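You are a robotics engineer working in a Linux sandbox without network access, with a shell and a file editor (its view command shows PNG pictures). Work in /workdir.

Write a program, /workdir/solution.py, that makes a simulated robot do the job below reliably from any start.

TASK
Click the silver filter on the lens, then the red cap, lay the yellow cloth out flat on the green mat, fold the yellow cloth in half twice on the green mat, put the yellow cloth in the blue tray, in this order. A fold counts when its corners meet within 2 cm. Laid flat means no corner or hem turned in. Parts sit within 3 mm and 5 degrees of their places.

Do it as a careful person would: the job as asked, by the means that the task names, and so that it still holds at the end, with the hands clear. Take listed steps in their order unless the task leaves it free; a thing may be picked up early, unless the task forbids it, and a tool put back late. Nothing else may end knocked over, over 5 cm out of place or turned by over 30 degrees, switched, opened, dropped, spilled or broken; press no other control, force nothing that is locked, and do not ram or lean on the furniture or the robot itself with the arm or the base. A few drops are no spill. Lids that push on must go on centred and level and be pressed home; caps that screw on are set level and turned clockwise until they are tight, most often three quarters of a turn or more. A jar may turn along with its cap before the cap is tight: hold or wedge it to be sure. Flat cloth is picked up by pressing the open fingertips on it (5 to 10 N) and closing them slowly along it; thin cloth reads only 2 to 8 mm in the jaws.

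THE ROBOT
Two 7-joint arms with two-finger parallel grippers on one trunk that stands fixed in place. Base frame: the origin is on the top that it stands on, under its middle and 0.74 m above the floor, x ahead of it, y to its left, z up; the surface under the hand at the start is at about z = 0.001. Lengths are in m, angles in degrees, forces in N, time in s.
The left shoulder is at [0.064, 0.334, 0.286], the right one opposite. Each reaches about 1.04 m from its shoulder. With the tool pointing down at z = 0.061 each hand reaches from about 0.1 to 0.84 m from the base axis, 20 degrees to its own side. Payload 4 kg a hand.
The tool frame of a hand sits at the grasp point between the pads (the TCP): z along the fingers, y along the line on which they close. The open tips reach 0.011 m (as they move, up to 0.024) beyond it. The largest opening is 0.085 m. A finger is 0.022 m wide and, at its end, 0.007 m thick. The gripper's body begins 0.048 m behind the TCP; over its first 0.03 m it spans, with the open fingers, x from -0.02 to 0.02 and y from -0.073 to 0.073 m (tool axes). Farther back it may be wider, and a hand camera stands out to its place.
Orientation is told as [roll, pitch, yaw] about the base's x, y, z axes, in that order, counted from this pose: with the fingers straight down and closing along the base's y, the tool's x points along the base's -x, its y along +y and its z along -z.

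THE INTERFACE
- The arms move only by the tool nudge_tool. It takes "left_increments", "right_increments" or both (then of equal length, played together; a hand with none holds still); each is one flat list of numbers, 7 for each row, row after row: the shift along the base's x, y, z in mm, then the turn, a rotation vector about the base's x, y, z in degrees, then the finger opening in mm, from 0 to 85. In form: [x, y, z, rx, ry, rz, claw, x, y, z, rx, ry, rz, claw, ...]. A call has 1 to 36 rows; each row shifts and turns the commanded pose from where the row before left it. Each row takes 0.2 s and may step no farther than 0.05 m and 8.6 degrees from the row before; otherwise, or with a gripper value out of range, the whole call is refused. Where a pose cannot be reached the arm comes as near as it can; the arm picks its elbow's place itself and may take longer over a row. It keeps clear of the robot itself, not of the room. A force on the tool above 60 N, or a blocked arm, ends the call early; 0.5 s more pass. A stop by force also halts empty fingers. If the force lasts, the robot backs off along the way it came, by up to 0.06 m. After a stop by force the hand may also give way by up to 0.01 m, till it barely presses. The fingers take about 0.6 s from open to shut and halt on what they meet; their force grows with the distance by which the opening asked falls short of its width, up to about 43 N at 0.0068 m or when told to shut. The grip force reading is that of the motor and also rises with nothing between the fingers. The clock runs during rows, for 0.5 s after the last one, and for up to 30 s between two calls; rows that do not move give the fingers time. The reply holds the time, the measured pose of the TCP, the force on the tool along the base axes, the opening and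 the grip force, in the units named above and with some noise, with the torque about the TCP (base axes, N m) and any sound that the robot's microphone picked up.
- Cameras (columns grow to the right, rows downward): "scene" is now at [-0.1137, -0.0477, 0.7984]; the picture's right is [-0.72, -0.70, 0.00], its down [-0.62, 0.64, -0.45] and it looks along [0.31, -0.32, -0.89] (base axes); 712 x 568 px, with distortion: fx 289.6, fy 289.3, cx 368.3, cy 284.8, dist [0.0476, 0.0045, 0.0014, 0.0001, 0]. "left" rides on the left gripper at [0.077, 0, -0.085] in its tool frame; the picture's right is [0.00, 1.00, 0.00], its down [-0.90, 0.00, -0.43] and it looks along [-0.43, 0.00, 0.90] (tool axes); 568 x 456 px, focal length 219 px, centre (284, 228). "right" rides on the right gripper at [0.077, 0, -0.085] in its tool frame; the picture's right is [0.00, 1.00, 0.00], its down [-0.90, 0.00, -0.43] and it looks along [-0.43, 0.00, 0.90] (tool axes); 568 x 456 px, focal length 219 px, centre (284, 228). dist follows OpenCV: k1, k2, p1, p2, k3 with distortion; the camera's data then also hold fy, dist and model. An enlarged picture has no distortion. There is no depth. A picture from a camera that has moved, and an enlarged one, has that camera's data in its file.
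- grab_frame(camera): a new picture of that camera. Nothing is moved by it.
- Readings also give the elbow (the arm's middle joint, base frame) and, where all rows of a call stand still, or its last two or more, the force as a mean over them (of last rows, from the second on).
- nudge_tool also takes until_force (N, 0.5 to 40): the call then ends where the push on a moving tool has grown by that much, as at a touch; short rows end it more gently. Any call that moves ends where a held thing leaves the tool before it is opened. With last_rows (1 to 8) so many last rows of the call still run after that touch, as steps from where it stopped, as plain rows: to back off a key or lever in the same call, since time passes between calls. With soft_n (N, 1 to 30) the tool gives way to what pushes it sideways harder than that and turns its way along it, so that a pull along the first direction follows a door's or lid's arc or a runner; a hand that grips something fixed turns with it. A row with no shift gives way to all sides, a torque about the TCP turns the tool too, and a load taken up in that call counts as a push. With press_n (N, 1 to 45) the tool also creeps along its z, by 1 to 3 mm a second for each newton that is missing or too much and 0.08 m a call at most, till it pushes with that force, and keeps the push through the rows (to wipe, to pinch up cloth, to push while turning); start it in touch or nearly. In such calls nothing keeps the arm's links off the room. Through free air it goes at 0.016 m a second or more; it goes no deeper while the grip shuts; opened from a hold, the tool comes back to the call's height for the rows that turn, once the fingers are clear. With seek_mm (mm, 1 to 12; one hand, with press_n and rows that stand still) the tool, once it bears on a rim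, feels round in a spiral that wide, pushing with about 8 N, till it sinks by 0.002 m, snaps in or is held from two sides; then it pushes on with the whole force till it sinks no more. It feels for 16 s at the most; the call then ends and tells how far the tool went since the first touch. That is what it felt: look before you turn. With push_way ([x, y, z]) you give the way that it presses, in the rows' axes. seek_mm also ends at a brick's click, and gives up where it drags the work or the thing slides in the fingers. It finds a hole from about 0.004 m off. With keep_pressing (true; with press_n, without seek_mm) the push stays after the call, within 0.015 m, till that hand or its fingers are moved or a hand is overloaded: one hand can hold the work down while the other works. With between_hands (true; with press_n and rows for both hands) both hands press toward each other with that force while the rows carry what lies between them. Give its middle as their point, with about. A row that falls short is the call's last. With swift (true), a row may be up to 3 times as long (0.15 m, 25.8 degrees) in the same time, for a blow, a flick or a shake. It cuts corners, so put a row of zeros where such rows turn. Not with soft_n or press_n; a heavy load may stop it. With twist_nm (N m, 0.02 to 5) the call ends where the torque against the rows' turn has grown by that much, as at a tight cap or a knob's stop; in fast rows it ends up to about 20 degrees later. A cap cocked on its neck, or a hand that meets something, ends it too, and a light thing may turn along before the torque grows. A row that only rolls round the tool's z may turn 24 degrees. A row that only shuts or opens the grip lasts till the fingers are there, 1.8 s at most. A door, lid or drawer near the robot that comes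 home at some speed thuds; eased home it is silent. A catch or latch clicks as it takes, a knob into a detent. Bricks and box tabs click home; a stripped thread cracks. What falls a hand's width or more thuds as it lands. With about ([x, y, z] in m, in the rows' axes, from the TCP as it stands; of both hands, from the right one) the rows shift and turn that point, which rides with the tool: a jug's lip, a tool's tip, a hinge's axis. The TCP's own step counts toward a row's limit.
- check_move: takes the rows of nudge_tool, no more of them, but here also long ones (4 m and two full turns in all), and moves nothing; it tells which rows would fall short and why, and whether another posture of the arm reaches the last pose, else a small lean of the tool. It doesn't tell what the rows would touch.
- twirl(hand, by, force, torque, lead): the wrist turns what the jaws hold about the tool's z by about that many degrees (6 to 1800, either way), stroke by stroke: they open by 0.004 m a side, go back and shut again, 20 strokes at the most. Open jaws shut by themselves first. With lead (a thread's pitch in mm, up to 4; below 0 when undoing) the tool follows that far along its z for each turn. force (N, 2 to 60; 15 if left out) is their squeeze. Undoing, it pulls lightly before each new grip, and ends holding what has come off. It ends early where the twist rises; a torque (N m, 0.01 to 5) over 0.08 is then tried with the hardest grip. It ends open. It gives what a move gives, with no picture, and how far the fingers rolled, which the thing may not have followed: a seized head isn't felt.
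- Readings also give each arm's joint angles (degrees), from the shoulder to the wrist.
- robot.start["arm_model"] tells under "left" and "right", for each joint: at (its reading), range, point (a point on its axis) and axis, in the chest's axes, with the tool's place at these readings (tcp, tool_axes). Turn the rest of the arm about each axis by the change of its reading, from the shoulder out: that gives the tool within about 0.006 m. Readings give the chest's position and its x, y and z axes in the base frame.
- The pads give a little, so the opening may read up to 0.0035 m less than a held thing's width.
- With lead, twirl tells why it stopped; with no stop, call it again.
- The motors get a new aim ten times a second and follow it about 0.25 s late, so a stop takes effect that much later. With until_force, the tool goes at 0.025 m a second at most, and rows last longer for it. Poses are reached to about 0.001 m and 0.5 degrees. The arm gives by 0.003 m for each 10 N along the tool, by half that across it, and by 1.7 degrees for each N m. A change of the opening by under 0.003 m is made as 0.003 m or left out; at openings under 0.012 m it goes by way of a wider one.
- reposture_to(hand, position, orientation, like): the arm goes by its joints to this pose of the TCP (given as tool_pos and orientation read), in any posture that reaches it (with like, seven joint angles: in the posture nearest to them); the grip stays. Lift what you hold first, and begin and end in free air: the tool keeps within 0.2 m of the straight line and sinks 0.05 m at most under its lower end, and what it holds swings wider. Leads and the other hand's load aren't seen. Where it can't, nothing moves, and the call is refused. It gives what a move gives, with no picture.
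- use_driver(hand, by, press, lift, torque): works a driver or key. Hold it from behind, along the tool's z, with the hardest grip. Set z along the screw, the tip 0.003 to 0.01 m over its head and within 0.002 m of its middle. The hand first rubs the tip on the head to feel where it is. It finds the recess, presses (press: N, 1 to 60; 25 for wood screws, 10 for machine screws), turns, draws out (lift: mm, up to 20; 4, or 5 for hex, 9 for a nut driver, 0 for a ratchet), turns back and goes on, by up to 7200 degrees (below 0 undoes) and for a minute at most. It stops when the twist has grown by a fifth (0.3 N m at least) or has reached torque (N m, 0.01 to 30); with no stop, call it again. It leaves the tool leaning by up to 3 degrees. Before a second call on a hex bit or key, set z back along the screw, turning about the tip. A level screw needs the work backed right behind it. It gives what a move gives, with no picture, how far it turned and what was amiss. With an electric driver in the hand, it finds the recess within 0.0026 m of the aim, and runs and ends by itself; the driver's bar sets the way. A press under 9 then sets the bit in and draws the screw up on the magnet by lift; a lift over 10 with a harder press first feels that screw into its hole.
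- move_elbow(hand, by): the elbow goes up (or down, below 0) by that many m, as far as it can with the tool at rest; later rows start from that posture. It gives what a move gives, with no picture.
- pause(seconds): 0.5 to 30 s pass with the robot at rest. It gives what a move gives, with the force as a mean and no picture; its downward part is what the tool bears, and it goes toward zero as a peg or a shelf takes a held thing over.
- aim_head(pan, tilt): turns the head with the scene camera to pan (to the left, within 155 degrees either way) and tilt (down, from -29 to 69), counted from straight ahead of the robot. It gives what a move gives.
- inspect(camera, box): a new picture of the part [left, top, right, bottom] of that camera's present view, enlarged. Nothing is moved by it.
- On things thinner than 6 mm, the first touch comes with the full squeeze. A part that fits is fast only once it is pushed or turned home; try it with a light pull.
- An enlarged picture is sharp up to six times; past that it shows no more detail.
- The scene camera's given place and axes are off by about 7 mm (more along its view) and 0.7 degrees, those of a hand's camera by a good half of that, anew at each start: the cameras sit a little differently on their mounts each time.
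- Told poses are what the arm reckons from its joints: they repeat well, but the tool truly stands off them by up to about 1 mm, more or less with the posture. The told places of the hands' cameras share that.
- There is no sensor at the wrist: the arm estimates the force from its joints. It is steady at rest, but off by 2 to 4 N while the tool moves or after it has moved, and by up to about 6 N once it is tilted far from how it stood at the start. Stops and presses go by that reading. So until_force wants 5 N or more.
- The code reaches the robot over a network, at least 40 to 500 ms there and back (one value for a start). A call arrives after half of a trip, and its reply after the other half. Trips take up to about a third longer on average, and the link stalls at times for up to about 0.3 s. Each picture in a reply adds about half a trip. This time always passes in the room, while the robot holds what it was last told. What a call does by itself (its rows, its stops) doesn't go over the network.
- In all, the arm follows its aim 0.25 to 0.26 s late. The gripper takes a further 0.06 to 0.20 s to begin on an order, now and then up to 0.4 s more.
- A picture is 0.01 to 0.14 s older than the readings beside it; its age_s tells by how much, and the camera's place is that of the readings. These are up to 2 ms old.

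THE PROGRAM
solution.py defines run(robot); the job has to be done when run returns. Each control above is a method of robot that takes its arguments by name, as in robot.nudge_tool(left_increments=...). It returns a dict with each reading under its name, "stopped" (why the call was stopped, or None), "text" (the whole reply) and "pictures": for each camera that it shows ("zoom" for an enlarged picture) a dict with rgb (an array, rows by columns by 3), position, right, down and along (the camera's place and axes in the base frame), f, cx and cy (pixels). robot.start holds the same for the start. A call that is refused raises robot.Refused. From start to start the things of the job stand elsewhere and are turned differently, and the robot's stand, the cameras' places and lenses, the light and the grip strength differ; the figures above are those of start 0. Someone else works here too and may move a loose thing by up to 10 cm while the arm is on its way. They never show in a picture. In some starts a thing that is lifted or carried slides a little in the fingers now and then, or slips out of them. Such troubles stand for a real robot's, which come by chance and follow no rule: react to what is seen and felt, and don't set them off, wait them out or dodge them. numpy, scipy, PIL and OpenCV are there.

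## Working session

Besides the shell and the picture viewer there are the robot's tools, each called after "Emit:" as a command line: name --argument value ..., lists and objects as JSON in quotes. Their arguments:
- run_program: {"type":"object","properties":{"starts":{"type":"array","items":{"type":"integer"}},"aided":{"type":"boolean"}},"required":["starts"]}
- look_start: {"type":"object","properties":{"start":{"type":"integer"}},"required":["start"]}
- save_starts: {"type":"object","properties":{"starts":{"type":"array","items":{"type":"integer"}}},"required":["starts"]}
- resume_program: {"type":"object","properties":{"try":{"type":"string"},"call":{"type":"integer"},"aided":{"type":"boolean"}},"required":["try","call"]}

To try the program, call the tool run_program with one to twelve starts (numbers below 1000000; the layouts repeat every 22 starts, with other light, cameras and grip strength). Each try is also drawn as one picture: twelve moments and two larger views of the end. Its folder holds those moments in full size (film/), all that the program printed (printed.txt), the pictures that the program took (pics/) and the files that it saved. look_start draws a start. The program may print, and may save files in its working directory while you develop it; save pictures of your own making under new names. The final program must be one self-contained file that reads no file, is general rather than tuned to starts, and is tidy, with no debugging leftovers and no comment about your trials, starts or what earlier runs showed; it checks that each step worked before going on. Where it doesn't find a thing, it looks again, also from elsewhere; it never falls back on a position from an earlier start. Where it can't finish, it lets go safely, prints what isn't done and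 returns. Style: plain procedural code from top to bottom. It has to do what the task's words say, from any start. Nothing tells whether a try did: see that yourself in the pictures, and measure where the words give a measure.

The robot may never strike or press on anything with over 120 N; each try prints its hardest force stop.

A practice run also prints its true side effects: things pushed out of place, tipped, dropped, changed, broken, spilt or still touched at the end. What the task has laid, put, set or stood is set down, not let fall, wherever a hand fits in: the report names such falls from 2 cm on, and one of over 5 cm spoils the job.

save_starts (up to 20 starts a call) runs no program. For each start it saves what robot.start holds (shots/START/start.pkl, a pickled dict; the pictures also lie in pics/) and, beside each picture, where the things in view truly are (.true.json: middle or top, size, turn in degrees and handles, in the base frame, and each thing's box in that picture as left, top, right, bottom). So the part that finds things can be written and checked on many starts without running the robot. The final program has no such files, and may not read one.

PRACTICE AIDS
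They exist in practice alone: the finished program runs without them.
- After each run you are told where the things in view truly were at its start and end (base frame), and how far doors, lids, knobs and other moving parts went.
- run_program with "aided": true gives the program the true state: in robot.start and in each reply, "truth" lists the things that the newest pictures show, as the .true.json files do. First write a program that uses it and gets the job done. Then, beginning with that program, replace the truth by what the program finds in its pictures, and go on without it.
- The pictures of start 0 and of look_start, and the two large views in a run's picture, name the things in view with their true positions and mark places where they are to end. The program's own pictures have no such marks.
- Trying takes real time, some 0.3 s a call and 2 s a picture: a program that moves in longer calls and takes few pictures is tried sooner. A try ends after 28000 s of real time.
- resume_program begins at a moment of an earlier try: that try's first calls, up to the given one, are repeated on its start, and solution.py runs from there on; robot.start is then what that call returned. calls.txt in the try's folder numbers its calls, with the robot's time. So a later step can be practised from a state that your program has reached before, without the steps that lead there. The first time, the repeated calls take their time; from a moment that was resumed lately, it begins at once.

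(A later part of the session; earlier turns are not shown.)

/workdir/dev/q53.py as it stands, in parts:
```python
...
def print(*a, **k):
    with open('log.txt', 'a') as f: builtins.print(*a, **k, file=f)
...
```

Emit:
run_program --starts '[198,199,200,201,202,203,204,205,206,207,208,209]'

```text
start 198: the program ran to its end; ended at 486 s after 175 calls; force stops 0; side effects: none; picture: runs/149_start198/film.png
truly, at the start (base frame, m): zoom lens middle [0.356, -0.072, 0.033], turned 12.0 degrees; silver filter middle [0.258, -0.094, 0.011], turned -125.0 degrees; red cap middle [0.036, -0.14, 0.008], turned 4.0 degrees; yellow cloth middle [0.236, -0.431, 0.012], its own corners [[0.076, -0.447, 0.014], [0.157, -0.63, 0.003], [0.346, -0.377, 0.003], [0.374, -0.277, 0.01]], 43% lying open; green mat top [0.228, -0.43, 0.002], turned 90.0 degrees; lens tray top [0.14, -0.83, 0.004], turned -93.0 degrees; white stock carton middle [0.558, -0.6, 0.038], turned -84.0 degrees; white stock carton middle [0.57, -0.678, 0.038], turned -93.0 degrees; white stock carton middle [0.558, -0.756, 0.038], turned -88.0 degrees; dusting brush middle [0.548, -0.481, 0.004], turned -65.0 degrees; dust blower middle [0.568, -0.37, 0.063], turned 90.0 degrees; white stock carton middle [0.57, -0.834, 0.038], turned -99.0 degrees; white stock carton middle [0.563, -0.24, 0.03], turned -86.0 degrees
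truly, at the end (base frame, m): zoom lens middle [0.355, -0.072, 0.033], turned 12.0 degrees; silver filter middle [0.355, -0.072, 0.067], turned -140.0 degrees; red cap middle [0.355, -0.072, 0.075], turned 50.0 degrees; yellow cloth middle [0.134, -0.838, 0.015], its own corners [[0.199, -0.742, 0.007], [0.207, -0.756, 0.005], [0.21, -0.752, 0.009], [0.193, -0.772, 0.008]], 23% lying open; green mat top [0.228, -0.43, 0.002], turned 90.0 degrees; lens tray top [0.14, -0.83, 0.004], turned -93.0 degrees; wiring chart middle [0.517, 0.315, 0.133], turned -90.0 degrees; blue tray middle [0.14, -0.83, 0.014], turned -93.0 degrees; white stock carton middle [0.558, -0.756, 0.038], turned -88.0 degrees; blue patch plug middle [0.138, 0.095, 0.008], turned -25.0 degrees; white stock carton middle [0.57, -0.678, 0.038], turned -93.0 degrees; white stock carton middle [0.558, -0.6, 0.038], turned -84.0 degrees; green patch plug middle [0.103, 0.12, 0.008], turned -25.0 degrees

start 199: the program ran to its end; ended at 499 s after 177 calls; force stops 0; side effects: none; picture: runs/149_start199/film.png
truly, at the start (base frame, m): zoom lens middle [0.279, -0.128, 0.033], turned 11.0 degrees; silver filter middle [0.104, -0.129, 0.011], turned -93.0 degrees; red cap middle [0.191, -0.051, 0.007], turned -89.0 degrees; yellow cloth middle [0.192, -0.42, 0.012], its own corners [[0.036, -0.458, 0.015], [0.142, -0.629, 0.003], [0.293, -0.351, 0.003], [0.306, -0.248, 0.01]], 43% lying open; green mat top [0.228, -0.43, 0.002], turned 90.0 degrees; lens tray top [0.116, -0.829, 0.004], turned -92.0 degrees; white stock carton middle [0.558, -0.6, 0.038], turned -84.0 degrees; white stock carton middle [0.57, -0.678, 0.038], turned -93.0 degrees; dusting brush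 middle [0.549, -0.481, 0.004], turned -65.0 degrees; dust blower middle [0.568, -0.37, 0.063], turned 90.0 degrees; white stock carton middle [0.558, -0.756, 0.038], turned -88.0 degrees; white stock carton middle [0.563, -0.24, 0.03], turned -86.0 degrees; white stock carton middle [0.57, -0.834, 0.038], turned -99.0 degrees; wiring chart middle [0.517, 0.315, 0.133], turned -90.0 degrees
truly, at the end (base frame, m): zoom lens middle [0.277, -0.128, 0.033], turned 11.0 degrees; silver filter middle [0.277, -0.128, 0.067], turned -84.0 degrees; red cap middle [0.277, -0.128, 0.075], turned -117.0 degrees; yellow cloth middle [0.112, -0.837, 0.016], its own corners [[0.163, -0.728, 0.005], [0.169, -0.744, 0.005], [0.183, -0.736, 0.007], [0.182, -0.737, 0.005]], 23% lying open; green mat top [0.228, -0.43, 0.002], turned 90.0 degrees; lens tray top [0.116, -0.829, 0.004], turned -92.0 degrees; wiring chart middle [0.517, 0.315, 0.133], turned -90.0 degrees; blue tray middle [0.116, -0.829, 0.014], turned -92.0 degrees; white stock carton middle [0.558, -0.756, 0.038], turned -88.0 degrees; white stock carton middle [0.57, -0.678, 0.038], turned -93.0 degrees; blue patch plug middle [0.138, 0.095, 0.008], turned -25.0 degrees; white stock carton middle [0.558, -0.6, 0.038], turned -84.0 degrees; green patch plug middle [0.103, 0.12, 0.008], turned -25.0 degrees

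start 200: the program ran to its end; ended at 478 s after 176 calls; force stops 0; side effects: none; picture: runs/149_start200/film.png
truly, at the start (base frame, m): zoom lens middle [0.224, -0.127, 0.033], turned 80.0 degrees; silver filter middle [0.352, -0.07, 0.011], turned 91.0 degrees; red cap middle [0.133, -0.03, 0.007], turned -67.0 degrees; yellow cloth middle [0.205, -0.415, 0.012], its own corners [[0.057, -0.475, 0.016], [0.184, -0.628, 0.003], [0.297, -0.334, 0.003], [0.296, -0.229, 0.011]], 43% lying open; green mat top [0.228, -0.43, 0.002], turned 90.0 degrees; lens tray top [0.195, -0.834, 0.004], turned -86.0 degrees; white stock carton middle [0.558, -0.6, 0.038], turned -84.0 degrees; white stock carton middle [0.57, -0.678, 0.038], turned -93.0 degrees; white stock carton middle [0.558, -0.756, 0.038], turned -88.0 degrees; dusting brush middle [0.549, -0.481, 0.004], turned -65.0 degrees; white stock carton middle [0.57, -0.834, 0.038], turned -99.0 degrees; dust blower middle [0.568, -0.37, 0.063], turned 90.0 degrees; white stock carton middle [0.563, -0.24, 0.03], turned -86.0 degrees; blue tray middle [0.195, -0.834, 0.014], turned -86.0 degrees
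truly, at the end (base frame, m): zoom lens middle [0.223, -0.128, 0.033], turned 80.0 degrees; silver filter middle [0.223, -0.128, 0.067], turned 107.0 degrees; red cap middle [0.223, -0.128, 0.075], turned -97.0 degrees; yellow cloth middle [0.191, -0.845, 0.012], its own corners [[0.248, -0.737, 0.008], [0.245, -0.746, 0.006], [0.262, -0.747, 0.01], [0.241, -0.746, 0.01]], 24% lying open; green mat top [0.228, -0.43, 0.002], turned 90.0 degrees; lens tray top [0.195, -0.834, 0.004], turned -86.0 degrees; wiring chart middle [0.517, 0.315, 0.133], turned -90.0 degrees; blue tray middle [0.195, -0.834, 0.014], turned -86.0 degrees; white stock carton middle [0.558, -0.756, 0.038], turned -88.0 degrees; blue patch plug middle [0.138, 0.095, 0.008], turned -25.0 degrees; white stock carton middle [0.57, -0.678, 0.038], turned -93.0 degrees; white stock carton middle [0.558, -0.6, 0.038], turned -84.0 degrees; green patch plug middle [0.103, 0.12, 0.008], turned -25.0 degrees

start 201: the program ran to its end; ended at 487 s after 188 calls; force stops 0; side effects: none; picture: runs/149_start201/film.png
truly, at the start (base frame, m): zoom lens middle [0.227, -0.059, 0.033], turned -151.0 degrees; silver filter middle [0.128, -0.099, 0.011], turned 117.0 degrees; red cap middle [0.02, -0.126, 0.007], turned 120.0 degrees; yellow cloth middle [0.238, -0.47, 0.012], its own corners [[0.098, -0.547, 0.015], [0.243, -0.684, 0.003], [0.319, -0.378, 0.003], [0.306, -0.275, 0.01]], 43% lying open; green mat top [0.228, -0.43, 0.002], turned 90.0 degrees; lens tray top [0.145, -0.834, 0.004], turned -87.0 degrees; white stock carton middle [0.558, -0.6, 0.038], turned -84.0 degrees; white stock carton middle [0.57, -0.678, 0.038], turned -93.0 degrees; white stock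 carton middle [0.558, -0.756, 0.038], turned -88.0 degrees; dusting brush middle [0.549, -0.481, 0.004], turned -65.0 degrees; white stock carton middle [0.57, -0.834, 0.038], turned -99.0 degrees; dust blower middle [0.568, -0.37, 0.063], turned 90.0 degrees; white stock carton middle [0.563, -0.24, 0.03], turned -86.0 degrees; blue tray middle [0.145, -0.834, 0.014], turned -87.0 degrees
truly, at the end (base frame, m): zoom lens middle [0.225, -0.059, 0.033], turned -151.0 degrees; silver filter middle [0.225, -0.059, 0.067], turned 102.0 degrees; red cap middle [0.225, -0.059, 0.075], turned 75.0 degrees; yellow cloth middle [0.154, -0.837, 0.01], its own corners [[0.217, -0.734, 0.005], [0.222, -0.751, 0.005], [0.217, -0.734, 0.008], [0.215, -0.735, 0.007]], 25% lying open; green mat top [0.228, -0.43, 0.002], turned 90.0 degrees; lens tray top [0.145, -0.834, 0.004], turned -87.0 degrees; wiring chart middle [0.517, 0.315, 0.133], turned -90.0 degrees; blue tray middle [0.145, -0.834, 0.014], turned -87.0 degrees; white stock carton middle [0.558, -0.756, 0.038], turned -88.0 degrees; white stock carton middle [0.57, -0.678, 0.038], turned -93.0 degrees; blue patch plug middle [0.138, 0.095, 0.008], turned -25.0 degrees; white stock carton middle [0.558, -0.6, 0.038], turned -84.0 degrees; green patch plug middle [0.103, 0.12, 0.008], turned -25.0 degrees

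start 202: the program ran to its end; ended at 1563 s after 560 calls; force stops 0; side effects: none; picture: runs/149_start202/film.png
truly, at the start (base frame, m): zoom lens middle [0.031, -0.12, 0.033], turned -42.0 degrees; silver filter middle [0.328, -0.086, 0.011], turned -64.0 degrees; red cap middle [0.101, -0.037, 0.007], turned -78.0 degrees; yellow cloth middle [0.282, -0.451, 0.012], its own corners [[0.162, -0.557, 0.015], [0.334, -0.658, 0.003], [0.341, -0.345, 0.003], [0.306, -0.246, 0.011]], 42% lying open; green mat top [0.228, -0.43, 0.002], turned 90.0 degrees; lens tray top [0.109, -0.834, 0.004], turned -89.0 degrees; white stock carton middle [0.558, -0.6, 0.038], turned -84.0 degrees; dust blower middle [0.568, -0.37, 0.063], turned 90.0 degrees; dusting brush middle [0.549, -0.481, 0.004], turned -65.0 degrees; white stock carton middle [0.57, -0.678, 0.038], turned -93.0 degrees; white stock carton middle [0.563, -0.24, 0.03], turned -86.0 degrees; white stock carton middle [0.558, -0.756, 0.038], turned -88.0 degrees
truly, at the end (base frame, m): zoom lens middle [0.032, -0.119, 0.033], turned -42.0 degrees; silver filter middle [0.032, -0.119, 0.067], turned -1.0 degrees; red cap middle [0.032, -0.119, 0.075], turned -47.0 degrees; yellow cloth middle [0.103, -0.853, 0.014], its own corners [[0.192, -0.775, 0.007], [0.172, -0.756, 0.005], [0.196, -0.767, 0.005], [0.118, -0.735, 0.008]], 26% lying open; green mat top [0.228, -0.43, 0.002], turned 90.0 degrees; lens tray top [0.109, -0.834, 0.004], turned -89.0 degrees; wiring chart middle [0.517, 0.315, 0.133], turned -90.0 degrees; blue tray middle [0.109, -0.834, 0.014], turned -89.0 degrees; white stock carton middle [0.558, -0.756, 0.038], turned -88.0 degrees; blue patch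 plug middle [0.138, 0.095, 0.008], turned -25.0 degrees; white stock carton middle [0.57, -0.678, 0.038], turned -93.0 degrees; white stock carton middle [0.558, -0.6, 0.038], turned -84.0 degrees; green patch plug middle [0.103, 0.12, 0.008], turned -25.0 degrees

start 203: the program ran to its end; ended at 453 s after 176 calls; force stops 0; side effects: none; picture: runs/149_start203/film.png
truly, at the start (base frame, m): zoom lens middle [0.299, -0.083, 0.033], turned -56.0 degrees; silver filter middle [0.148, -0.071, 0.011], turned -176.0 degrees; red cap middle [0.052, -0.103, 0.007], turned 61.0 degrees; yellow cloth middle [0.249, -0.392, 0.012], its own corners [[0.138, -0.507, 0.015], [0.318, -0.596, 0.003], [0.3, -0.281, 0.003], [0.255, -0.186, 0.01]], 42% lying open; green mat top [0.228, -0.43, 0.002], turned 90.0 degrees; lens tray top [0.142, -0.843, 0.004], turned -88.0 degrees; white stock carton middle [0.558, -0.6, 0.038], turned -84.0 degrees; white stock carton middle [0.57, -0.678, 0.038], turned -93.0 degrees; white stock carton middle [0.558, -0.756, 0.038], turned -88.0 degrees; dusting brush middle [0.548, -0.481, 0.004], turned -65.0 degrees; dust blower middle [0.568, -0.37, 0.063], turned 90.0 degrees; white stock carton middle [0.57, -0.834, 0.038], turned -99.0 degrees; white stock carton middle [0.563, -0.24, 0.03], turned -86.0 degrees
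truly, at the end (base frame, m): zoom lens middle [0.3, -0.083, 0.033], turned -55.0 degrees; silver filter middle [0.3, -0.083, 0.067], turned 160.0 degrees; red cap middle [0.3, -0.083, 0.075], turned 92.0 degrees; yellow cloth middle [0.142, -0.855, 0.01], its own corners [[0.212, -0.758, 0.005], [0.216, -0.772, 0.005], [0.213, -0.754, 0.005], [0.216, -0.781, 0.009]], 26% lying open; green mat top [0.228, -0.43, 0.002], turned 90.0 degrees; lens tray top [0.142, -0.843, 0.004], turned -88.0 degrees; wiring chart middle [0.517, 0.315, 0.133], turned -90.0 degrees; blue tray middle [0.142, -0.843, 0.014], turned -88.0 degrees; white stock carton middle [0.558, -0.756, 0.038], turned -88.0 degrees; blue patch plug middle [0.138, 0.095, 0.008], turned -25.0 degrees; white stock carton middle [0.57, -0.678, 0.038], turned -93.0 degrees; white stock carton middle [0.558, -0.6, 0.038], turned -84.0 degrees; green patch plug middle [0.103, 0.12, 0.008], turned -25.0 degrees

start 204: the program ran to its end; ended at 550 s after 201 calls; force stops 0; side effects: none; picture: runs/149_start204/film.png
truly, at the start (base frame, m): zoom lens middle [0.15, -0.025, 0.033], turned -154.0 degrees; silver filter middle [0.165, -0.125, 0.011], turned -53.0 degrees; red cap middle [0.01, -0.111, 0.007], turned 166.0 degrees; yellow cloth middle [0.193, -0.4, 0.012], its own corners [[0.049, -0.47, 0.015], [0.188, -0.614, 0.003], [0.277, -0.311, 0.003], [0.269, -0.208, 0.011]], 43% lying open; green mat top [0.228, -0.43, 0.002], turned 90.0 degrees; lens tray top [0.104, -0.839, 0.004], turned -91.0 degrees; white stock carton middle [0.558, -0.6, 0.038], turned -84.0 degrees; white stock carton middle [0.57, -0.678, 0.038], turned -93.0 degrees; dusting brush middle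 [0.549, -0.481, 0.004], turned -65.0 degrees; white stock carton middle [0.558, -0.756, 0.038], turned -88.0 degrees; dust blower middle [0.568, -0.37, 0.063], turned 90.0 degrees; white stock carton middle [0.563, -0.24, 0.03], turned -86.0 degrees; white stock carton middle [0.57, -0.834, 0.038], turned -99.0 degrees
truly, at the end (base frame, m): zoom lens middle [0.15, -0.024, 0.033], turned -155.0 degrees; silver filter middle [0.15, -0.024, 0.067], turned -54.0 degrees; red cap middle [0.15, -0.024, 0.075], turned -167.0 degrees; yellow cloth middle [0.101, -0.847, 0.012], its own corners [[0.166, -0.741, 0.007], [0.171, -0.755, 0.005], [0.168, -0.751, 0.01], [0.172, -0.751, 0.008]], 24% lying open; green mat top [0.228, -0.43, 0.002], turned 90.0 degrees; lens tray top [0.104, -0.839, 0.004], turned -91.0 degrees; wiring chart middle [0.517, 0.315, 0.133], turned -90.0 degrees; blue tray middle [0.104, -0.839, 0.014], turned -91.0 degrees; white stock carton middle [0.558, -0.756, 0.038], turned -88.0 degrees; blue patch plug middle [0.138, 0.095, 0.008], turned -25.0 degrees; white stock carton middle [0.57, -0.678, 0.038], turned -93.0 degrees; white stock carton middle [0.558, -0.6, 0.038], turned -84.0 degrees; green patch plug middle [0.103, 0.12, 0.008], turned -25.0 degrees

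start 205: the program ran to its end; ended at 468 s after 175 calls; force stops 0; side effects: none; picture: runs/149_start205/film.png
truly, at the start (base frame, m): zoom lens middle [0.348, -0.041, 0.033], turned -134.0 degrees; silver filter middle [0.174, -0.042, 0.011], turned 27.0 degrees; red cap middle [0.083, -0.083, 0.007], turned 136.0 degrees; yellow cloth middle [0.225, -0.4, 0.012], its own corners [[0.116, -0.517, 0.015], [0.296, -0.602, 0.003], [0.274, -0.287, 0.003], [0.228, -0.193, 0.011]], 43% lying open; green mat top [0.228, -0.38, 0.002], turned 90.0 degrees; lens tray top [0.157, -0.793, 0.004], turned -89.0 degrees; white stock carton middle [0.558, -0.55, 0.038], turned -84.0 degrees; white stock carton middle [0.563, -0.19, 0.03], turned -86.0 degrees; white stock carton middle [0.57, -0.628, 0.038], turned -93.0 degrees; dusting brush middle [0.548, -0.431, 0.004], turned -65.0 degrees; white stock carton middle [0.558, -0.706, 0.038], turned -88.0 degrees; dust blower middle [0.568, -0.32, 0.063], turned 90.0 degrees; white stock carton middle [0.57, -0.784, 0.038], turned -99.0 degrees
truly, at the end (base frame, m): zoom lens middle [0.348, -0.041, 0.033], turned -134.0 degrees; silver filter middle [0.348, -0.041, 0.067], turned -3.0 degrees; red cap middle [0.348, -0.041, 0.075], turned 168.0 degrees; yellow cloth middle [0.151, -0.799, 0.013], its own corners [[0.22, -0.7, 0.006], [0.233, -0.731, 0.008], [0.215, -0.7, 0.008], [0.22, -0.723, 0.012]], 24% lying open; green mat top [0.228, -0.38, 0.002], turned 90.0 degrees; lens tray top [0.157, -0.793, 0.004], turned -89.0 degrees; wiring chart middle [0.517, 0.365, 0.133], turned -90.0 degrees; blue tray middle [0.157, -0.793, 0.014], turned -89.0 degrees; blue patch plug middle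 [0.138, 0.145, 0.008], turned -25.0 degrees; green patch plug middle [0.103, 0.17, 0.008], turned -25.0 degrees; white stock carton middle [0.558, -0.706, 0.038], turned -88.0 degrees; white stock carton middle [0.57, -0.628, 0.038], turned -93.0 degrees; white stock carton middle [0.558, -0.55, 0.038], turned -84.0 degrees

start 206: the program ran to its end; ended at 542 s after 205 calls; force stops 0; side effects: none; picture: runs/149_start206/film.png
truly, at the start (base frame, m): zoom lens middle [0.32, -0.108, 0.033], turned 14.0 degrees; silver filter middle [0.175, -0.077, 0.011], turned -94.0 degrees; red cap middle [0.033, -0.103, 0.007], turned -178.0 degrees; yellow cloth middle [0.241, -0.431, 0.012], its own corners [[0.087, -0.478, 0.015], [0.202, -0.643, 0.003], [0.339, -0.359, 0.003], [0.346, -0.254, 0.01]], 43% lying open; green mat top [0.228, -0.43, 0.002], turned 90.0 degrees; lens tray top [0.244, -0.833, 0.004], turned -88.0 degrees; white stock carton middle [0.558, -0.6, 0.038], turned -84.0 degrees; dusting brush middle [0.549, -0.481, 0.004], turned -65.0 degrees; dust blower middle [0.568, -0.37, 0.063], turned 90.0 degrees; white stock carton middle [0.57, -0.678, 0.038], turned -93.0 degrees; white stock carton middle [0.558, -0.756, 0.038], turned -88.0 degrees; white stock carton middle [0.563, -0.24, 0.03], turned -86.0 degrees; white stock carton middle [0.57, -0.834, 0.038], turned -99.0 degrees
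truly, at the end (base frame, m): zoom lens middle [0.319, -0.108, 0.033], turned 14.0 degrees; silver filter middle [0.319, -0.108, 0.067], turned -129.0 degrees; red cap middle [0.319, -0.108, 0.075], turned 160.0 degrees; yellow cloth middle [0.247, -0.842, 0.011], its own corners [[0.313, -0.741, 0.008], [0.316, -0.752, 0.007], [0.308, -0.737, 0.009], [0.312, -0.734, 0.005]], 26% lying open; green mat top [0.228, -0.43, 0.002], turned 90.0 degrees; lens tray top [0.244, -0.833, 0.004], turned -88.0 degrees; wiring chart middle [0.517, 0.315, 0.133], turned -90.0 degrees; blue tray middle [0.244, -0.833, 0.014], turned -88.0 degrees; white stock carton middle [0.558, -0.756, 0.038], turned -88.0 degrees; white stock carton middle [0.57, -0.678, 0.038], turned -93.0 degrees; blue patch plug middle [0.138, 0.095, 0.008], turned -25.0 degrees; white stock carton middle [0.558, -0.6, 0.038], turned -84.0 degrees; green patch plug middle [0.103, 0.12, 0.008], turned -25.0 degrees

start 207: the program ran to its end; ended at 506 s after 185 calls; force stops 0; side effects: none; picture: runs/149_start207/film.png
truly, at the start (base frame, m): zoom lens middle [0.22, -0.1, 0.033], turned -141.0 degrees; silver filter middle [0.315, -0.089, 0.011], turned 118.0 degrees; red cap middle [0.056, -0.096, 0.007], turned 95.0 degrees; yellow cloth middle [0.198, -0.467, 0.012], its own corners [[0.061, -0.549, 0.015], [0.211, -0.681, 0.003], [0.276, -0.372, 0.003], [0.259, -0.27, 0.011]], 43% lying open; green mat top [0.228, -0.43, 0.002], turned 90.0 degrees; lens tray top [0.137, -0.838, 0.004], turned -89.0 degrees; white stock carton middle [0.558, -0.6, 0.038], turned -84.0 degrees; dusting brush middle [0.549, -0.481, 0.004], turned -65.0 degrees; dust blower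 middle [0.568, -0.37, 0.063], turned 90.0 degrees; white stock carton middle [0.57, -0.678, 0.038], turned -93.0 degrees; white stock carton middle [0.558, -0.756, 0.038], turned -88.0 degrees; white stock carton middle [0.563, -0.24, 0.03], turned -86.0 degrees; white stock carton middle [0.57, -0.834, 0.038], turned -99.0 degrees
truly, at the end (base frame, m): zoom lens middle [0.22, -0.101, 0.033], turned -142.0 degrees; silver filter middle [0.22, -0.101, 0.067], turned 132.0 degrees; red cap middle [0.22, -0.101, 0.075], turned 109.0 degrees; yellow cloth middle [0.127, -0.855, 0.016], its own corners [[0.185, -0.733, 0.006], [0.2, -0.757, 0.01], [0.19, -0.755, 0.014], [0.104, -0.878, 0.012]], 22% lying open; green mat top [0.228, -0.43, 0.002], turned 90.0 degrees; lens tray top [0.137, -0.838, 0.004], turned -89.0 degrees; wiring chart middle [0.517, 0.315, 0.133], turned -90.0 degrees; blue tray middle [0.137, -0.838, 0.014], turned -89.0 degrees; white stock carton middle [0.558, -0.756, 0.038], turned -88.0 degrees; white stock carton middle [0.57, -0.678, 0.038], turned -93.0 degrees; blue patch plug middle [0.138, 0.095, 0.008], turned -25.0 degrees; white stock carton middle [0.558, -0.6, 0.038], turned -84.0 degrees; green patch plug middle [0.103, 0.12, 0.008], turned -25.0 degrees

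start 208: the program ran to its end; ended at 502 s after 175 calls; force stops 0; side effects: none; picture: runs/149_start208/film.png
truly, at the start (base frame, m): zoom lens middle [0.255, -0.07, 0.033], turned -179.0 degrees; silver filter middle [0.011, -0.098, 0.012], turned 156.0 degrees; red cap middle [0.167, 0.002, 0.007], turned 136.0 degrees; yellow cloth middle [0.239, -0.358, 0.012], its own corners [[0.098, -0.435, 0.015], [0.244, -0.572, 0.003], [0.32, -0.267, 0.003], [0.306, -0.163, 0.01]], 43% lying open; green mat top [0.228, -0.38, 0.002], turned 90.0 degrees; lens tray top [0.137, -0.777, 0.004], turned -89.0 degrees; white stock carton middle [0.563, -0.19, 0.03], turned -86.0 degrees; white stock carton middle [0.558, -0.55, 0.038], turned -84.0 degrees; dusting brush middle [0.548, -0.431, 0.004], turned -65.0 degrees; white stock carton middle [0.57, -0.628, 0.038], turned -93.0 degrees; dust blower middle [0.568, -0.32, 0.063], turned 90.0 degrees; white stock carton middle [0.558, -0.706, 0.038], turned -88.0 degrees; white stock carton middle [0.57, -0.784, 0.038], turned -99.0 degrees
truly, at the end (base frame, m): zoom lens middle [0.254, -0.071, 0.033], turned -180.0 degrees; silver filter middle [0.254, -0.071, 0.067], turned -174.0 degrees; red cap middle [0.254, -0.071, 0.075], turned 121.0 degrees; yellow cloth middle [0.136, -0.786, 0.011], its own corners [[0.192, -0.683, 0.005], [0.203, -0.697, 0.008], [0.198, -0.688, 0.006], [0.2, -0.732, 0.009]], 26% lying open; green mat top [0.228, -0.38, 0.002], turned 90.0 degrees; lens tray top [0.137, -0.777, 0.004], turned -89.0 degrees; wiring chart middle [0.517, 0.365, 0.133], turned -90.0 degrees; blue tray middle [0.137, -0.777, 0.014], turned -89.0 degrees; blue patch plug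 middle [0.138, 0.145, 0.008], turned -25.0 degrees; green patch plug middle [0.103, 0.17, 0.008], turned -25.0 degrees; white stock carton middle [0.558, -0.706, 0.038], turned -88.0 degrees; white stock carton middle [0.57, -0.628, 0.038], turned -93.0 degrees; white stock carton middle [0.558, -0.55, 0.038], turned -84.0 degrees

start 209: the program ran to its end; ended at 759 s after 342 calls; force stops 0; side effects: none; picture: runs/149_start209/film.png
truly, at the start (base frame, m): zoom lens middle [0.29, -0.135, 0.033], turned 160.0 degrees; silver filter middle [0.143, -0.12, 0.011], turned -12.0 degrees; red cap middle [0.167, 0.017, 0.007], turned 60.0 degrees; yellow cloth middle [0.202, -0.45, 0.012], its own corners [[0.063, -0.529, 0.015], [0.211, -0.664, 0.003], [0.282, -0.356, 0.003], [0.266, -0.253, 0.011]], 43% lying open; green mat top [0.228, -0.43, 0.002], turned 90.0 degrees; lens tray top [0.16, -0.837, 0.004], turned -90.0 degrees; white stock carton middle [0.558, -0.6, 0.038], turned -84.0 degrees; white stock carton middle [0.57, -0.678, 0.038], turned -93.0 degrees; white stock carton middle [0.558, -0.756, 0.038], turned -88.0 degrees; dusting brush middle [0.548, -0.481, 0.004], turned -65.0 degrees; dust blower middle [0.568, -0.37, 0.063], turned 90.0 degrees; white stock carton middle [0.57, -0.834, 0.038], turned -99.0 degrees; white stock carton middle [0.563, -0.24, 0.03], turned -86.0 degrees
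truly, at the end (base frame, m): zoom lens middle [0.293, -0.132, 0.033], turned 162.0 degrees; silver filter middle [0.293, -0.132, 0.067], turned -33.0 degrees; red cap middle [0.292, -0.135, 0.085], turned -151.0 degrees; yellow cloth middle [0.202, -0.45, 0.012], its own corners [[0.063, -0.529, 0.015], [0.211, -0.664, 0.003], [0.282, -0.356, 0.003], [0.266, -0.253, 0.011]], 43% lying open; green mat top [0.228, -0.43, 0.002], turned 90.0 degrees; lens tray top [0.16, -0.837, 0.004], turned -90.0 degrees; wiring chart middle [0.517, 0.315, 0.133], turned -90.0 degrees; blue patch plug middle [0.138, 0.095, 0.008], turned -25.0 degrees; white stock carton middle [0.563, -0.24, 0.03], turned -86.0 degrees; yellow patch plug middle [0.068, 0.075, 0.008], turned -25.0 degrees; green patch plug middle [0.103, 0.12, 0.008], turned -25.0 degrees; dust blower middle [0.568, -0.37, 0.063], turned 90.0 degrees; red patch plug middle [-0.002, 0.085, 0.008], turned -25.0 degrees; white patch plug middle [0.033, 0.13, 0.008], turned -25.0 degrees
Stopped, as the cap is not centred on the lens. Not done: click the cap on; lay the cloth flat; fold the cloth twice; put the cloth in the tray.
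```

```bash
cd /workdir; cp solution.py dev/solution_149.py; cp -r src dev/src_v12; cat runs/149_start209/calls.txt | cut -c1-170 | sed -n 1,140p; ls runs/149_start209/pics | wc -l
```

```text
1 3.7 s reposture_to
2 7.8 s reposture_to
3 7.8 s grab_frame
4 11.6 s reposture_to
5 11.6 s grab_frame
6 24.0 s reposture_to
7 24.1 s grab_frame
8 28.7 s reposture_to
9 28.8 s grab_frame
10 32.2 s reposture_to
11 32.3 s grab_frame
12 35.6 s reposture_to
13 35.7 s grab_frame
14 42.0 s reposture_to
15 42.0 s grab_frame
16 45.9 s reposture_to
17 45.9 s grab_frame
18 57.5 s reposture_to
19 65.8 s reposture_to
20 67.0 s nudge_tool
21 67.1 s inspect
22 68.3 s nudge_tool
23 70.1 s nudge_tool
24 71.8 s nudge_tool
25 74.9 s nudge_tool
26 75.0 s inspect
27 75.3 s inspect
28 77.2 s nudge_tool
29 79.8 s nudge_tool
30 81.8 s nudge_tool
31 83.0 s nudge_tool
32 83.1 s inspect
33 86.0 s nudge_tool
34 92.8 s reposture_to
35 93.9 s nudge_tool
36 94.0 s inspect
37 95.1 s nudge_tool
38 97.1 s nudge_tool
39 98.8 s nudge_tool
40 101.1 s nudge_tool
41 101.2 s inspect
42 102.8 s nudge_tool
43 103.8 s nudge_tool
44 105.0 s nudge_tool
45 107.7 s reposture_to
46 107.8 s grab_frame
47 111.5 s reposture_to
48 111.6 s grab_frame
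49 124.0 s reposture_to
50 124.0 s grab_frame
51 128.7 s reposture_to
52 128.8 s grab_frame
53 132.2 s reposture_to
54 132.3 s grab_frame
55 135.5 s reposture_to
56 135.6 s grab_frame
57 141.9 s reposture_to
58 142.0 s grab_frame
59 145.8 s reposture_to
60 145.8 s grab_frame
61 157.4 s reposture_to
62 167.7 s reposture_to
63 168.8 s nudge_tool
64 168.9 s inspect
65 170.0 s nudge_tool
66 172.0 s nudge_tool
67 173.7 s nudge_tool
68 177.1 s nudge_tool
69 177.2 s inspect
70 177.4 s inspect
71 179.2 s nudge_tool
72 181.8 s nudge_tool
73 181.9 s inspect
74 183.5 s nudge_tool
75 184.5 s nudge_tool
76 184.6 s inspect
77 185.7 s nudge_tool
78 188.7 s nudge_tool
79 190.2 s nudge_tool
80 191.1 s nudge_tool
81 191.2 s inspect
82 192.4 s nudge_tool
83 195.3 s nudge_tool
84 196.8 s nudge_tool
85 197.8 s nudge_tool
86 197.9 s inspect
87 199.1 s nudge_tool
88 202.0 s nudge_tool
89 203.5 s nudge_tool
90 204.5 s nudge_tool
91 204.6 s inspect
92 205.5 s nudge_tool
93 206.5 s nudge_tool
94 221.9 s reposture_to
95 222.1 s grab_frame
96 225.8 s reposture_to
97 225.9 s grab_frame
98 238.3 s reposture_to
99 238.4 s grab_frame
100 243.0 s reposture_to
101 243.1 s grab_frame
102 246.5 s reposture_to
103 246.6 s grab_frame
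104 249.7 s reposture_to
105 249.8 s grab_frame
106 256.1 s reposture_to
107 256.1 s grab_frame
108 260.0 s reposture_to
109 260.0 s grab_frame
110 271.6 s reposture_to
111 285.1 s reposture_to
112 286.3 s nudge_tool
113 286.4 s inspect
114 287.6 s nudge_tool
115 289.3 s nudge_tool
116 291.0 s nudge_tool
117 292.8 s nudge_tool
118 292.9 s inspect
119 293.1 s inspect
120 295.1 s nudge_tool
121 297.7 s nudge_tool
122 299.3 s nudge_tool
123 300.5 s nudge_tool
124 300.6 s inspect
125 301.7 s nudge_tool
126 304.7 s nudge_tool
127 306.2 s nudge_tool
128 307.3 s nudge_tool
129 307.4 s inspect
130 308.5 s nudge_tool
131 311.5 s nudge_tool
132 313.0 s nudge_tool
133 314.0 s nudge_tool
134 314.1 s inspect
135 315.2 s nudge_tool
136 318.2 s nudge_tool
137 319.7 s nudge_tool
138 320.7 s nudge_tool
139 320.7 s inspect
140 321.7 s nudge_tool
220
```

```bash
cd /workdir; cat src/c_parts.py | sed -n 130,346p
```

```text
    return sum(np.sum(strains({hand: pose}, obstacles) ** 2) for pose in poses)


def eased(wanted, before, obstacles):
    """The wanted poses, leant and turned no more than the joints and the room ask, and close to the poses before."""
    def with_change(change):
        return {hand: wanted[hand] + [0, 0, 0, *part] for hand, part in zip(wanted, change.reshape(-1, 3))}

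    start = np.concatenate([[0, *(before[hand] - wanted[hand])[4:]] for hand in wanted])

    def errors(step):
        return np.concatenate([(start + step) / 25, step / 40, strains(with_change(start + step), obstacles)])
    return with_change(start + least_squares(errors, 0 * start, x_scale=10, xtol=1e-3, ftol=1e-3, max_nfev=30).x)


# ---------------------------------------------------------------- looking round

bench = {}      # the last look round: its pictures, the mat and the clutter; later also the lens
PARKED = {'right': np.array([0.36, -0.45, 0.3, 180, 0, 0]), 'left': np.array([0.33, 0.28, 0.33, 90, 0, 0])}


def set_opening(hand, width):
    move({hand: [gripping(where(hand), width)]})


def rise(hand, z=0.18):
    """Straight up, if the hand is lower than z."""
    pose = where(hand)
    if pose[2] < z - 0.005:
        move({hand: [at_height(pose, z)]})


def park(hand):
    rise(hand)
    if length(where(hand)[:3] - PARKED[hand][:3]) > 0.02:
        swing(hand, PARKED[hand])


def overhead(hand, place, yaw, z=0.3):
    """A picture of the open hand's camera, looking almost straight down on this place."""
    rise(hand)
    if opening[hand] < 85:
        set_opening(hand, 85)
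    swing(hand, wound(hand, [*place, z, yaw, *(-20 * unit(yaw))]))
    return picture(hand)


def survey():
    """Looks over the whole bench with all three cameras."""
    park('left')
    pics = [overhead('right', (0.3, y), yaw) for y, yaw in ((-0.1, 90), (-0.42, 90), (-0.42, 270), (-0.12, 270))]
    park('right')
    pics.append(picture('scene'))
    pics += [overhead('left', (0.3, y), yaw, 0.27) for y, yaw in ((-0.18, 90), (-0.18, 180), (-0.03, 250))]
    park('left')
    mat = rough_mat(pics)
    if mat is None:
        raise Trouble('the green mat is not in view')
    bench.update(mat=calibrate(pics, mat), clutter=clutter(pics), pics=pics)


# ---------------------------------------------------------------- clicking the parts on

STACK_TOP = {'lens': 0.066, 'filter': 0.078, 'cap': 0.082}      # height of the lens with the parts on it
BELOW = {'filter': 'lens', 'cap': 'filter'}
JAWS = 68


def backed_off(pose, back, aside=0.0):
    """The pose drawn back along the fingers and, by `aside`, away from the camera's side."""
    axes = tool_axes(pose)
    return pose - [*(back * axes[:, 2] + aside * axes[:, 0]), 0, 0, 0]


def placed(pose, place):
    return np.array([*place[:2], *pose[2:]])


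def plan_carry(part, lens, shunned):
    """The hand, and its poses at the part and on the lens, that keep best clear; both lean alike, so the part stays level.

    `part` and `lens` are the fingertips' places; `shunned` lists yaws at which the hand did not get down to the part."""
    cap = find_part('cap', bench['pics'])
    points = np.vstack([bench['clutter'], column([*lens[:2], 0], lens + 0.01 * UP, 0.025)]
                       + ([] if cap is None else [column([*cap, 0], [*cap, SIZE['cap'][1]], 0.025)]))

    def obstacles(place):
        return cKDTree(np.vstack([robot_surfaces(), points[np.linalg.norm(points[:, :2] - place[:2], axis=1) > 0.04]]))

    def options(hand, place, lean, aside, tree):
        tip = place + 0.011 * abs(np.sin(np.radians(lean))) * UP
        poses = [wound(hand, [*tip, yaw, *(lean * unit(yaw))]) for yaw in range(0, 360, 15)]
        costs = [crowding(hand, [pose, backed_off(pose, 0.08, aside), at_height(pose, 0.18)], tree) for pose in poses]
        return [(cost, pose) for cost, pose in zip(costs, poses) if cost < 4]

    at_part, at_lens = obstacles(part), obstacles(lens)
    plans = []
    for hand in HANDS:
        for lean in range(-20, 21, 4):
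            puts = options(hand, lens, lean, 0.03, at_lens)
            for pick_cost, pick in options(hand, part, lean, 0.0, at_part):
                pick_cost += 3 * sum(abs(unit(pick[3]) @ unit(yaw)) > 0.85 for yaw in shunned)
                for put_cost, put in puts:
                    twist = abs(put[3] - azimuth(hand, put) - pick[3] + azimuth(hand, pick))
                    cost = pick_cost + put_cost + (lean / 20) ** 2 + (twist / 150) ** 2 + 0.15 * (hand == 'left')
                    plans.append((cost, hand, pick, put))
    plans = sorted(plans, key=lambda plan: plan[0])[:60]
    on_the_way = [cost + crowding(hand, np.linspace(at_height(pick, 0.14), at_height(put, 0.14), 6)[1:-1], at_lens)
                  for cost, hand, pick, put in plans]
    if min(on_the_way, default=np.inf) > 8:
        raise Trouble('the part is out of reach')
    return plans[np.argmin(on_the_way)][1:]


def press_down(hand, force, rows):
    """Presses straight down for a while; tells whether something snapped in."""
    play({hand: [[0, 0, 0, 0, 0, 0, opening[hand]]] * rows}, press_n=force, push_way=[0, 0, -1])
    return 'snap' in readings['text']


def look_at(name, hand, near):
    return rim_centre(name, picture(hand, near, 3), np.array(near))


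def holds_part(hand):
    return 0.042 < readings[hand + '_gripper_width'] < 0.056


def lower_gently(hand, pose):
    move({hand: [shifted(pose, z=0.03)]})
    move({hand: [pose]}, step=0.005, until_force=10)


def set_part_down(hand, place):
    """After a mishap: the hand takes what it still holds to this place and lowers it till it touches."""
    if holds_part(hand):
        high = max(where(hand)[2], 0.14)
        move({hand: [at_height(where(hand), high), at_height(place, high)]}, step=0.025)
        move({hand: [at_height(place, 0.002)]}, step=0.005, until_force=10)
    set_opening(hand, JAWS)


def is_centred(top, lens):
    return top is not None and length((top - lens)[:2]) < 0.0035


def locate_parts(name):
    """The middles of the tops of this part and of the one that it goes on, from the last look round."""
    below, pics = BELOW[name], bench['pics']
    lens = bench['lens'] if 'lens' in bench else find_part(below, pics, top=STACK_TOP[below])
    part = find_part(name, pics)
    if part is not None and lens is not None:
        return np.append(part, SIZE[name][1] + MAT_Z * (outside(bench['mat'], part) < 0)), np.append(lens, STACK_TOP[below])
    part = find_part(name, pics, top=STACK_TOP[name] + 0.003)
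    if part is None:
        raise Trouble(f'the {name} or the lens is not in view')
    return np.append(part, STACK_TOP[name] + 0.003), np.append(part, STACK_TOP[below])


def click_on(name, shunned, half_hidden):
    height = SIZE[name][1] - 0.001
    part, lens = locate_parts(name)
    bench.pop('lens', None)
    hand, pick, put = plan_carry(part - height * UP, np.append(lens[:2], STACK_TOP[name] - height), shunned)
    park(other(hand))
    rise(hand)
    swing(hand, at_height(pick, 0.18))

    move({hand: [gripping(backed_off(pick, 0.08), JAWS)]})
    seen = look_at(name, hand, part)
    if seen is None and not half_hidden:
        raise Trouble(f'the {name} is no longer where it was')
    part = part if seen is None else seen
    pick = placed(pick, part)
    lower_gently(hand, pick)
    set_opening(hand, 0)
    grip_to_top = part[2] - where(hand)[2]
    if not holds_part(hand):
        if where(hand)[2] > pick[2] + 0.006:
            shunned.append(pick[3])
        set_opening(hand, JAWS)
        raise Trouble(f'the fingers missed the {name}')

    over = backed_off(put, 0.08, 0.03)
    move({hand: [at_height(pick, 0.14), at_height(over, 0.14), over]}, step=0.025)
    held = look_at(name, hand, where(hand)[:3] + grip_to_top * UP) if holds_part(hand) else None
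    was_on_lens = length((part - lens)[:2]) < 0.02
    lens = look_at(BELOW[name], hand, lens)
    if held is None or lens is None:
        set_part_down(hand, pick)
        if held is None or not was_on_lens:
            raise Trouble(f'the {name} has slipped or the lens has moved')
        bench['lens'] = part[:2]      # The lens came along, so the part is fast on it.
        return
    put = shifted(where(hand), (lens - held)[:2], lens[2] - held[2] + SIZE[name][1])
    move({hand: [shifted(put, z=0.025), shifted(put, z=0.004)]}, step=0.015)
    snapped = press_down(hand, 24, 10)
    put = placed(at_height(put, STACK_TOP[name]), lens)
    if not snapped and not was_on_lens and not is_centred(look_at(name, hand, put[:3]), lens):
        set_part_down(hand, pick)
        raise Trouble(f'the {name} went on askew')
    set_opening(hand, JAWS)

    for presses in range(5):
        move({hand: [backed_off(put, 0.07)]})
        top = look_at(name, hand, put[:3])
        if snapped:
            bench['lens'] = (lens if top is None else top)[:2]
            return
        if not is_centred(top, lens):
            raise Trouble(f'the {name} is not centred on the lens')
        if presses == 4:
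            raise Trouble(f'the {name} has not clicked home')
        low_corner = 0.008 * np.clip(put[4:] @ unit(put[3]) / 3, -1, 1) * unit(put[3])
        move({hand: [gripping(shifted(placed(put, top), low_corner, z), 36) for z in (0.04, 0.012)]})
        snapped = press_down(hand, 32, 12) or abs(where(hand)[2] - STACK_TOP[name]) < 0.003
        move({hand: [gripping(shifted(put, z=0.02), 36), gripping(shifted(put, z=0.03), JAWS)]})
```

```bash
cd /workdir; python3 - <<'E'
import numpy as np, itertools
C={198:[[0.199,-0.742,0.007],[0.207,-0.756,0.005],[0.21,-0.752,0.009],[0.193,-0.772,0.008]],
199:[[0.163,-0.728,0.005],[0.169,-0.744,0.005],[0.183,-0.736,0.007],[0.182,-0.737,0.005]],
200:[[0.248,-0.737,0.008],[0.245,-0.746,0.006],[0.262,-0.747,0.01],[0.241,-0.746,0.01]],
201:[[0.217,-0.734,0.005],[0.222,-0.751,0.005],[0.217,-0.734,0.008],[0.215,-0.735,0.007]],
202:[[0.192,-0.775,0.007],[0.172,-0.756,0.005],[0.196,-0.767,0.005],[0.118,-0.735,0.008]],
203:[[0.212,-0.758,0.005],[0.216,-0.772,0.005],[0.213,-0.754,0.005],[0.216,-0.781,0.009]],
204:[[0.166,-0.741,0.007],[0.171,-0.755,0.005],[0.168,-0.751,0.01],[0.172,-0.751,0.008]],
205:[[0.22,-0.7,0.006],[0.233,-0.731,0.008],[0.215,-0.7,0.008],[0.22,-0.723,0.012]],
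206:[[0.313,-0.741,0.008],[0.316,-0.752,0.007],[0.308,-0.737,0.009],[0.312,-0.734,0.005]],
207:[[0.185,-0.733,0.006],[0.2,-0.757,0.01],[0.19,-0.755,0.014],[0.104,-0.878,0.012]],
208:[[0.192,-0.683,0.005],[0.203,-0.697,0.008],[0.198,-0.688,0.006],[0.2,-0.732,0.009]]}
for k,c in C.items():
    c=np.array(c); print(k, round(1000*max(np.linalg.norm(a-b) for a,b in itertools.combinations(c,2)),1))
E
ls runs/149_start209/pics | grep png | tr '\n' ' ' | cut -c1-1500; cat dev/v.py; cat runs/149_start209/printed.txt
```

```text
198 30.6
199 21.6
200 21.0
201 18.0
202 84.4
203 27.5
204 15.0
205 35.8
206 18.5
207 166.2
208 49.8
000_left.png 000_right.png 000_scene.png 004_right.png 006_right.png 009_right.png 011_right.png 014_scene.png 016_left.png 019_left.png 021_left.png 027_zoom.png 033_zoom.png 034_zoom.png 041_zoom.png 046_zoom.png 052_zoom.png 058_right.png 061_right.png 064_right.png 066_right.png 069_scene.png 071_left.png 074_left.png 076_left.png 082_zoom.png 088_zoom.png 089_zoom.png 092_zoom.png 095_zoom.png 101_zoom.png 106_zoom.png 112_zoom.png 117_right.png 119_right.png 122_right.png 124_right.png 126_scene.png 128_left.png 130_left.png 133_left.png 138_zoom.png 143_zoom.png 144_zoom.png 150_zoom.png 155_zoom.png 160_zoom.png 166_zoom.png 170_right.png 172_right.png 175_right.png 177_right.png 179_scene.png 181_left.png 183_left.png 185_left.png 190_zoom.png 196_zoom.png 197_zoom.png 202_zoom.png 207_zoom.png 213_zoom.png 218_zoom.png 223_zoom.png 227_right.png 230_right.png 232_right.png 234_right.png 236_scene.png 238_left.png 240_left.png 242_left.png 247_zoom.png 252_zoom.png 253_zoom.png 259_zoom.png 264_zoom.png 269_zoom.png 274_zoom.png 279_zoom.png 284_right.png 286_right.png 289_right.png 291_right.png 293_scene.png 295_left.png 297_left.png 299_left.png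 304_zoom.png 309_zoom.png 310_zoom.png 315_zoom.png 320_zoom.png 325_zoom.png 331_zoom.png 336_zoom.png 340_right.png 342_right.png 344_right.png 347_right.png 349_scene.png 351_left.png 353_left.png 355_left.png 360_zoom.png 365_zoom.png 366_zoom.png 371_zoom.png 376_zoom.png 381_zoom.png 
# v.py RUN cols scale n1 n2 ... | 'zoom' : sheet of the program's pictures
import sys,glob,cv2,numpy as np,os
run,cols,s=sys.argv[1],int(sys.argv[2]),float(sys.argv[3]); ims=[]
fs=sorted(glob.glob(f'/workdir/runs/{run}/pics/*.png'))
sel=[]
for a in sys.argv[4:]:
    if a.isdigit(): sel+=[f for f in fs if int(os.path.basename(f).split('_')[0])==int(a)]
    else:
        k,*r=a.split(':'); L=[f for f in fs if k in os.path.basename(f)]; sel+=L[slice(*[int(x) if x else None for x in r])] if r else L
for f in sel:
    v=cv2.resize(cv2.imread(f),(int(568*s),int(456*s)),interpolation=cv2.INTER_AREA); cv2.putText(v,os.path.basename(f)[:-4],(3,14),0,0.45,(255,255,255)); ims.append(v)
while len(ims)%cols: ims.append(0*ims[0])
cv2.imwrite('/workdir/my/m.png',np.vstack([np.hstack(ims[i:i+cols]) for i in range(0,len(ims),cols)]))
Stopped, as the cap is not centred on the lens. Not done: click the cap on; lay the cloth flat; fold the cloth twice; put the cloth in the tray.
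```

```bash
cd /workdir; python3 - <<'E'
import glob
from PIL import Image, ImageDraw
fs=sorted(glob.glob('runs/149_start209/pics/*zoom*.png'))
print(len(fs))
fs=fs[4:28]
W=250
sheet=Image.new('RGB',(6*W,4*W*4//5))
for i,f in enumerate(fs):
    im=Image.open(f).convert('RGB').resize((W,W*4//5)); ImageDraw.Draw(im).text((3,3),f.split('/')[-1],fill=(255,255,0))
    sheet.paste(im,((i%6)*W,(i//6)*W*4//5))
sheet.save('my/z209.png')
E
```

```text
51
```

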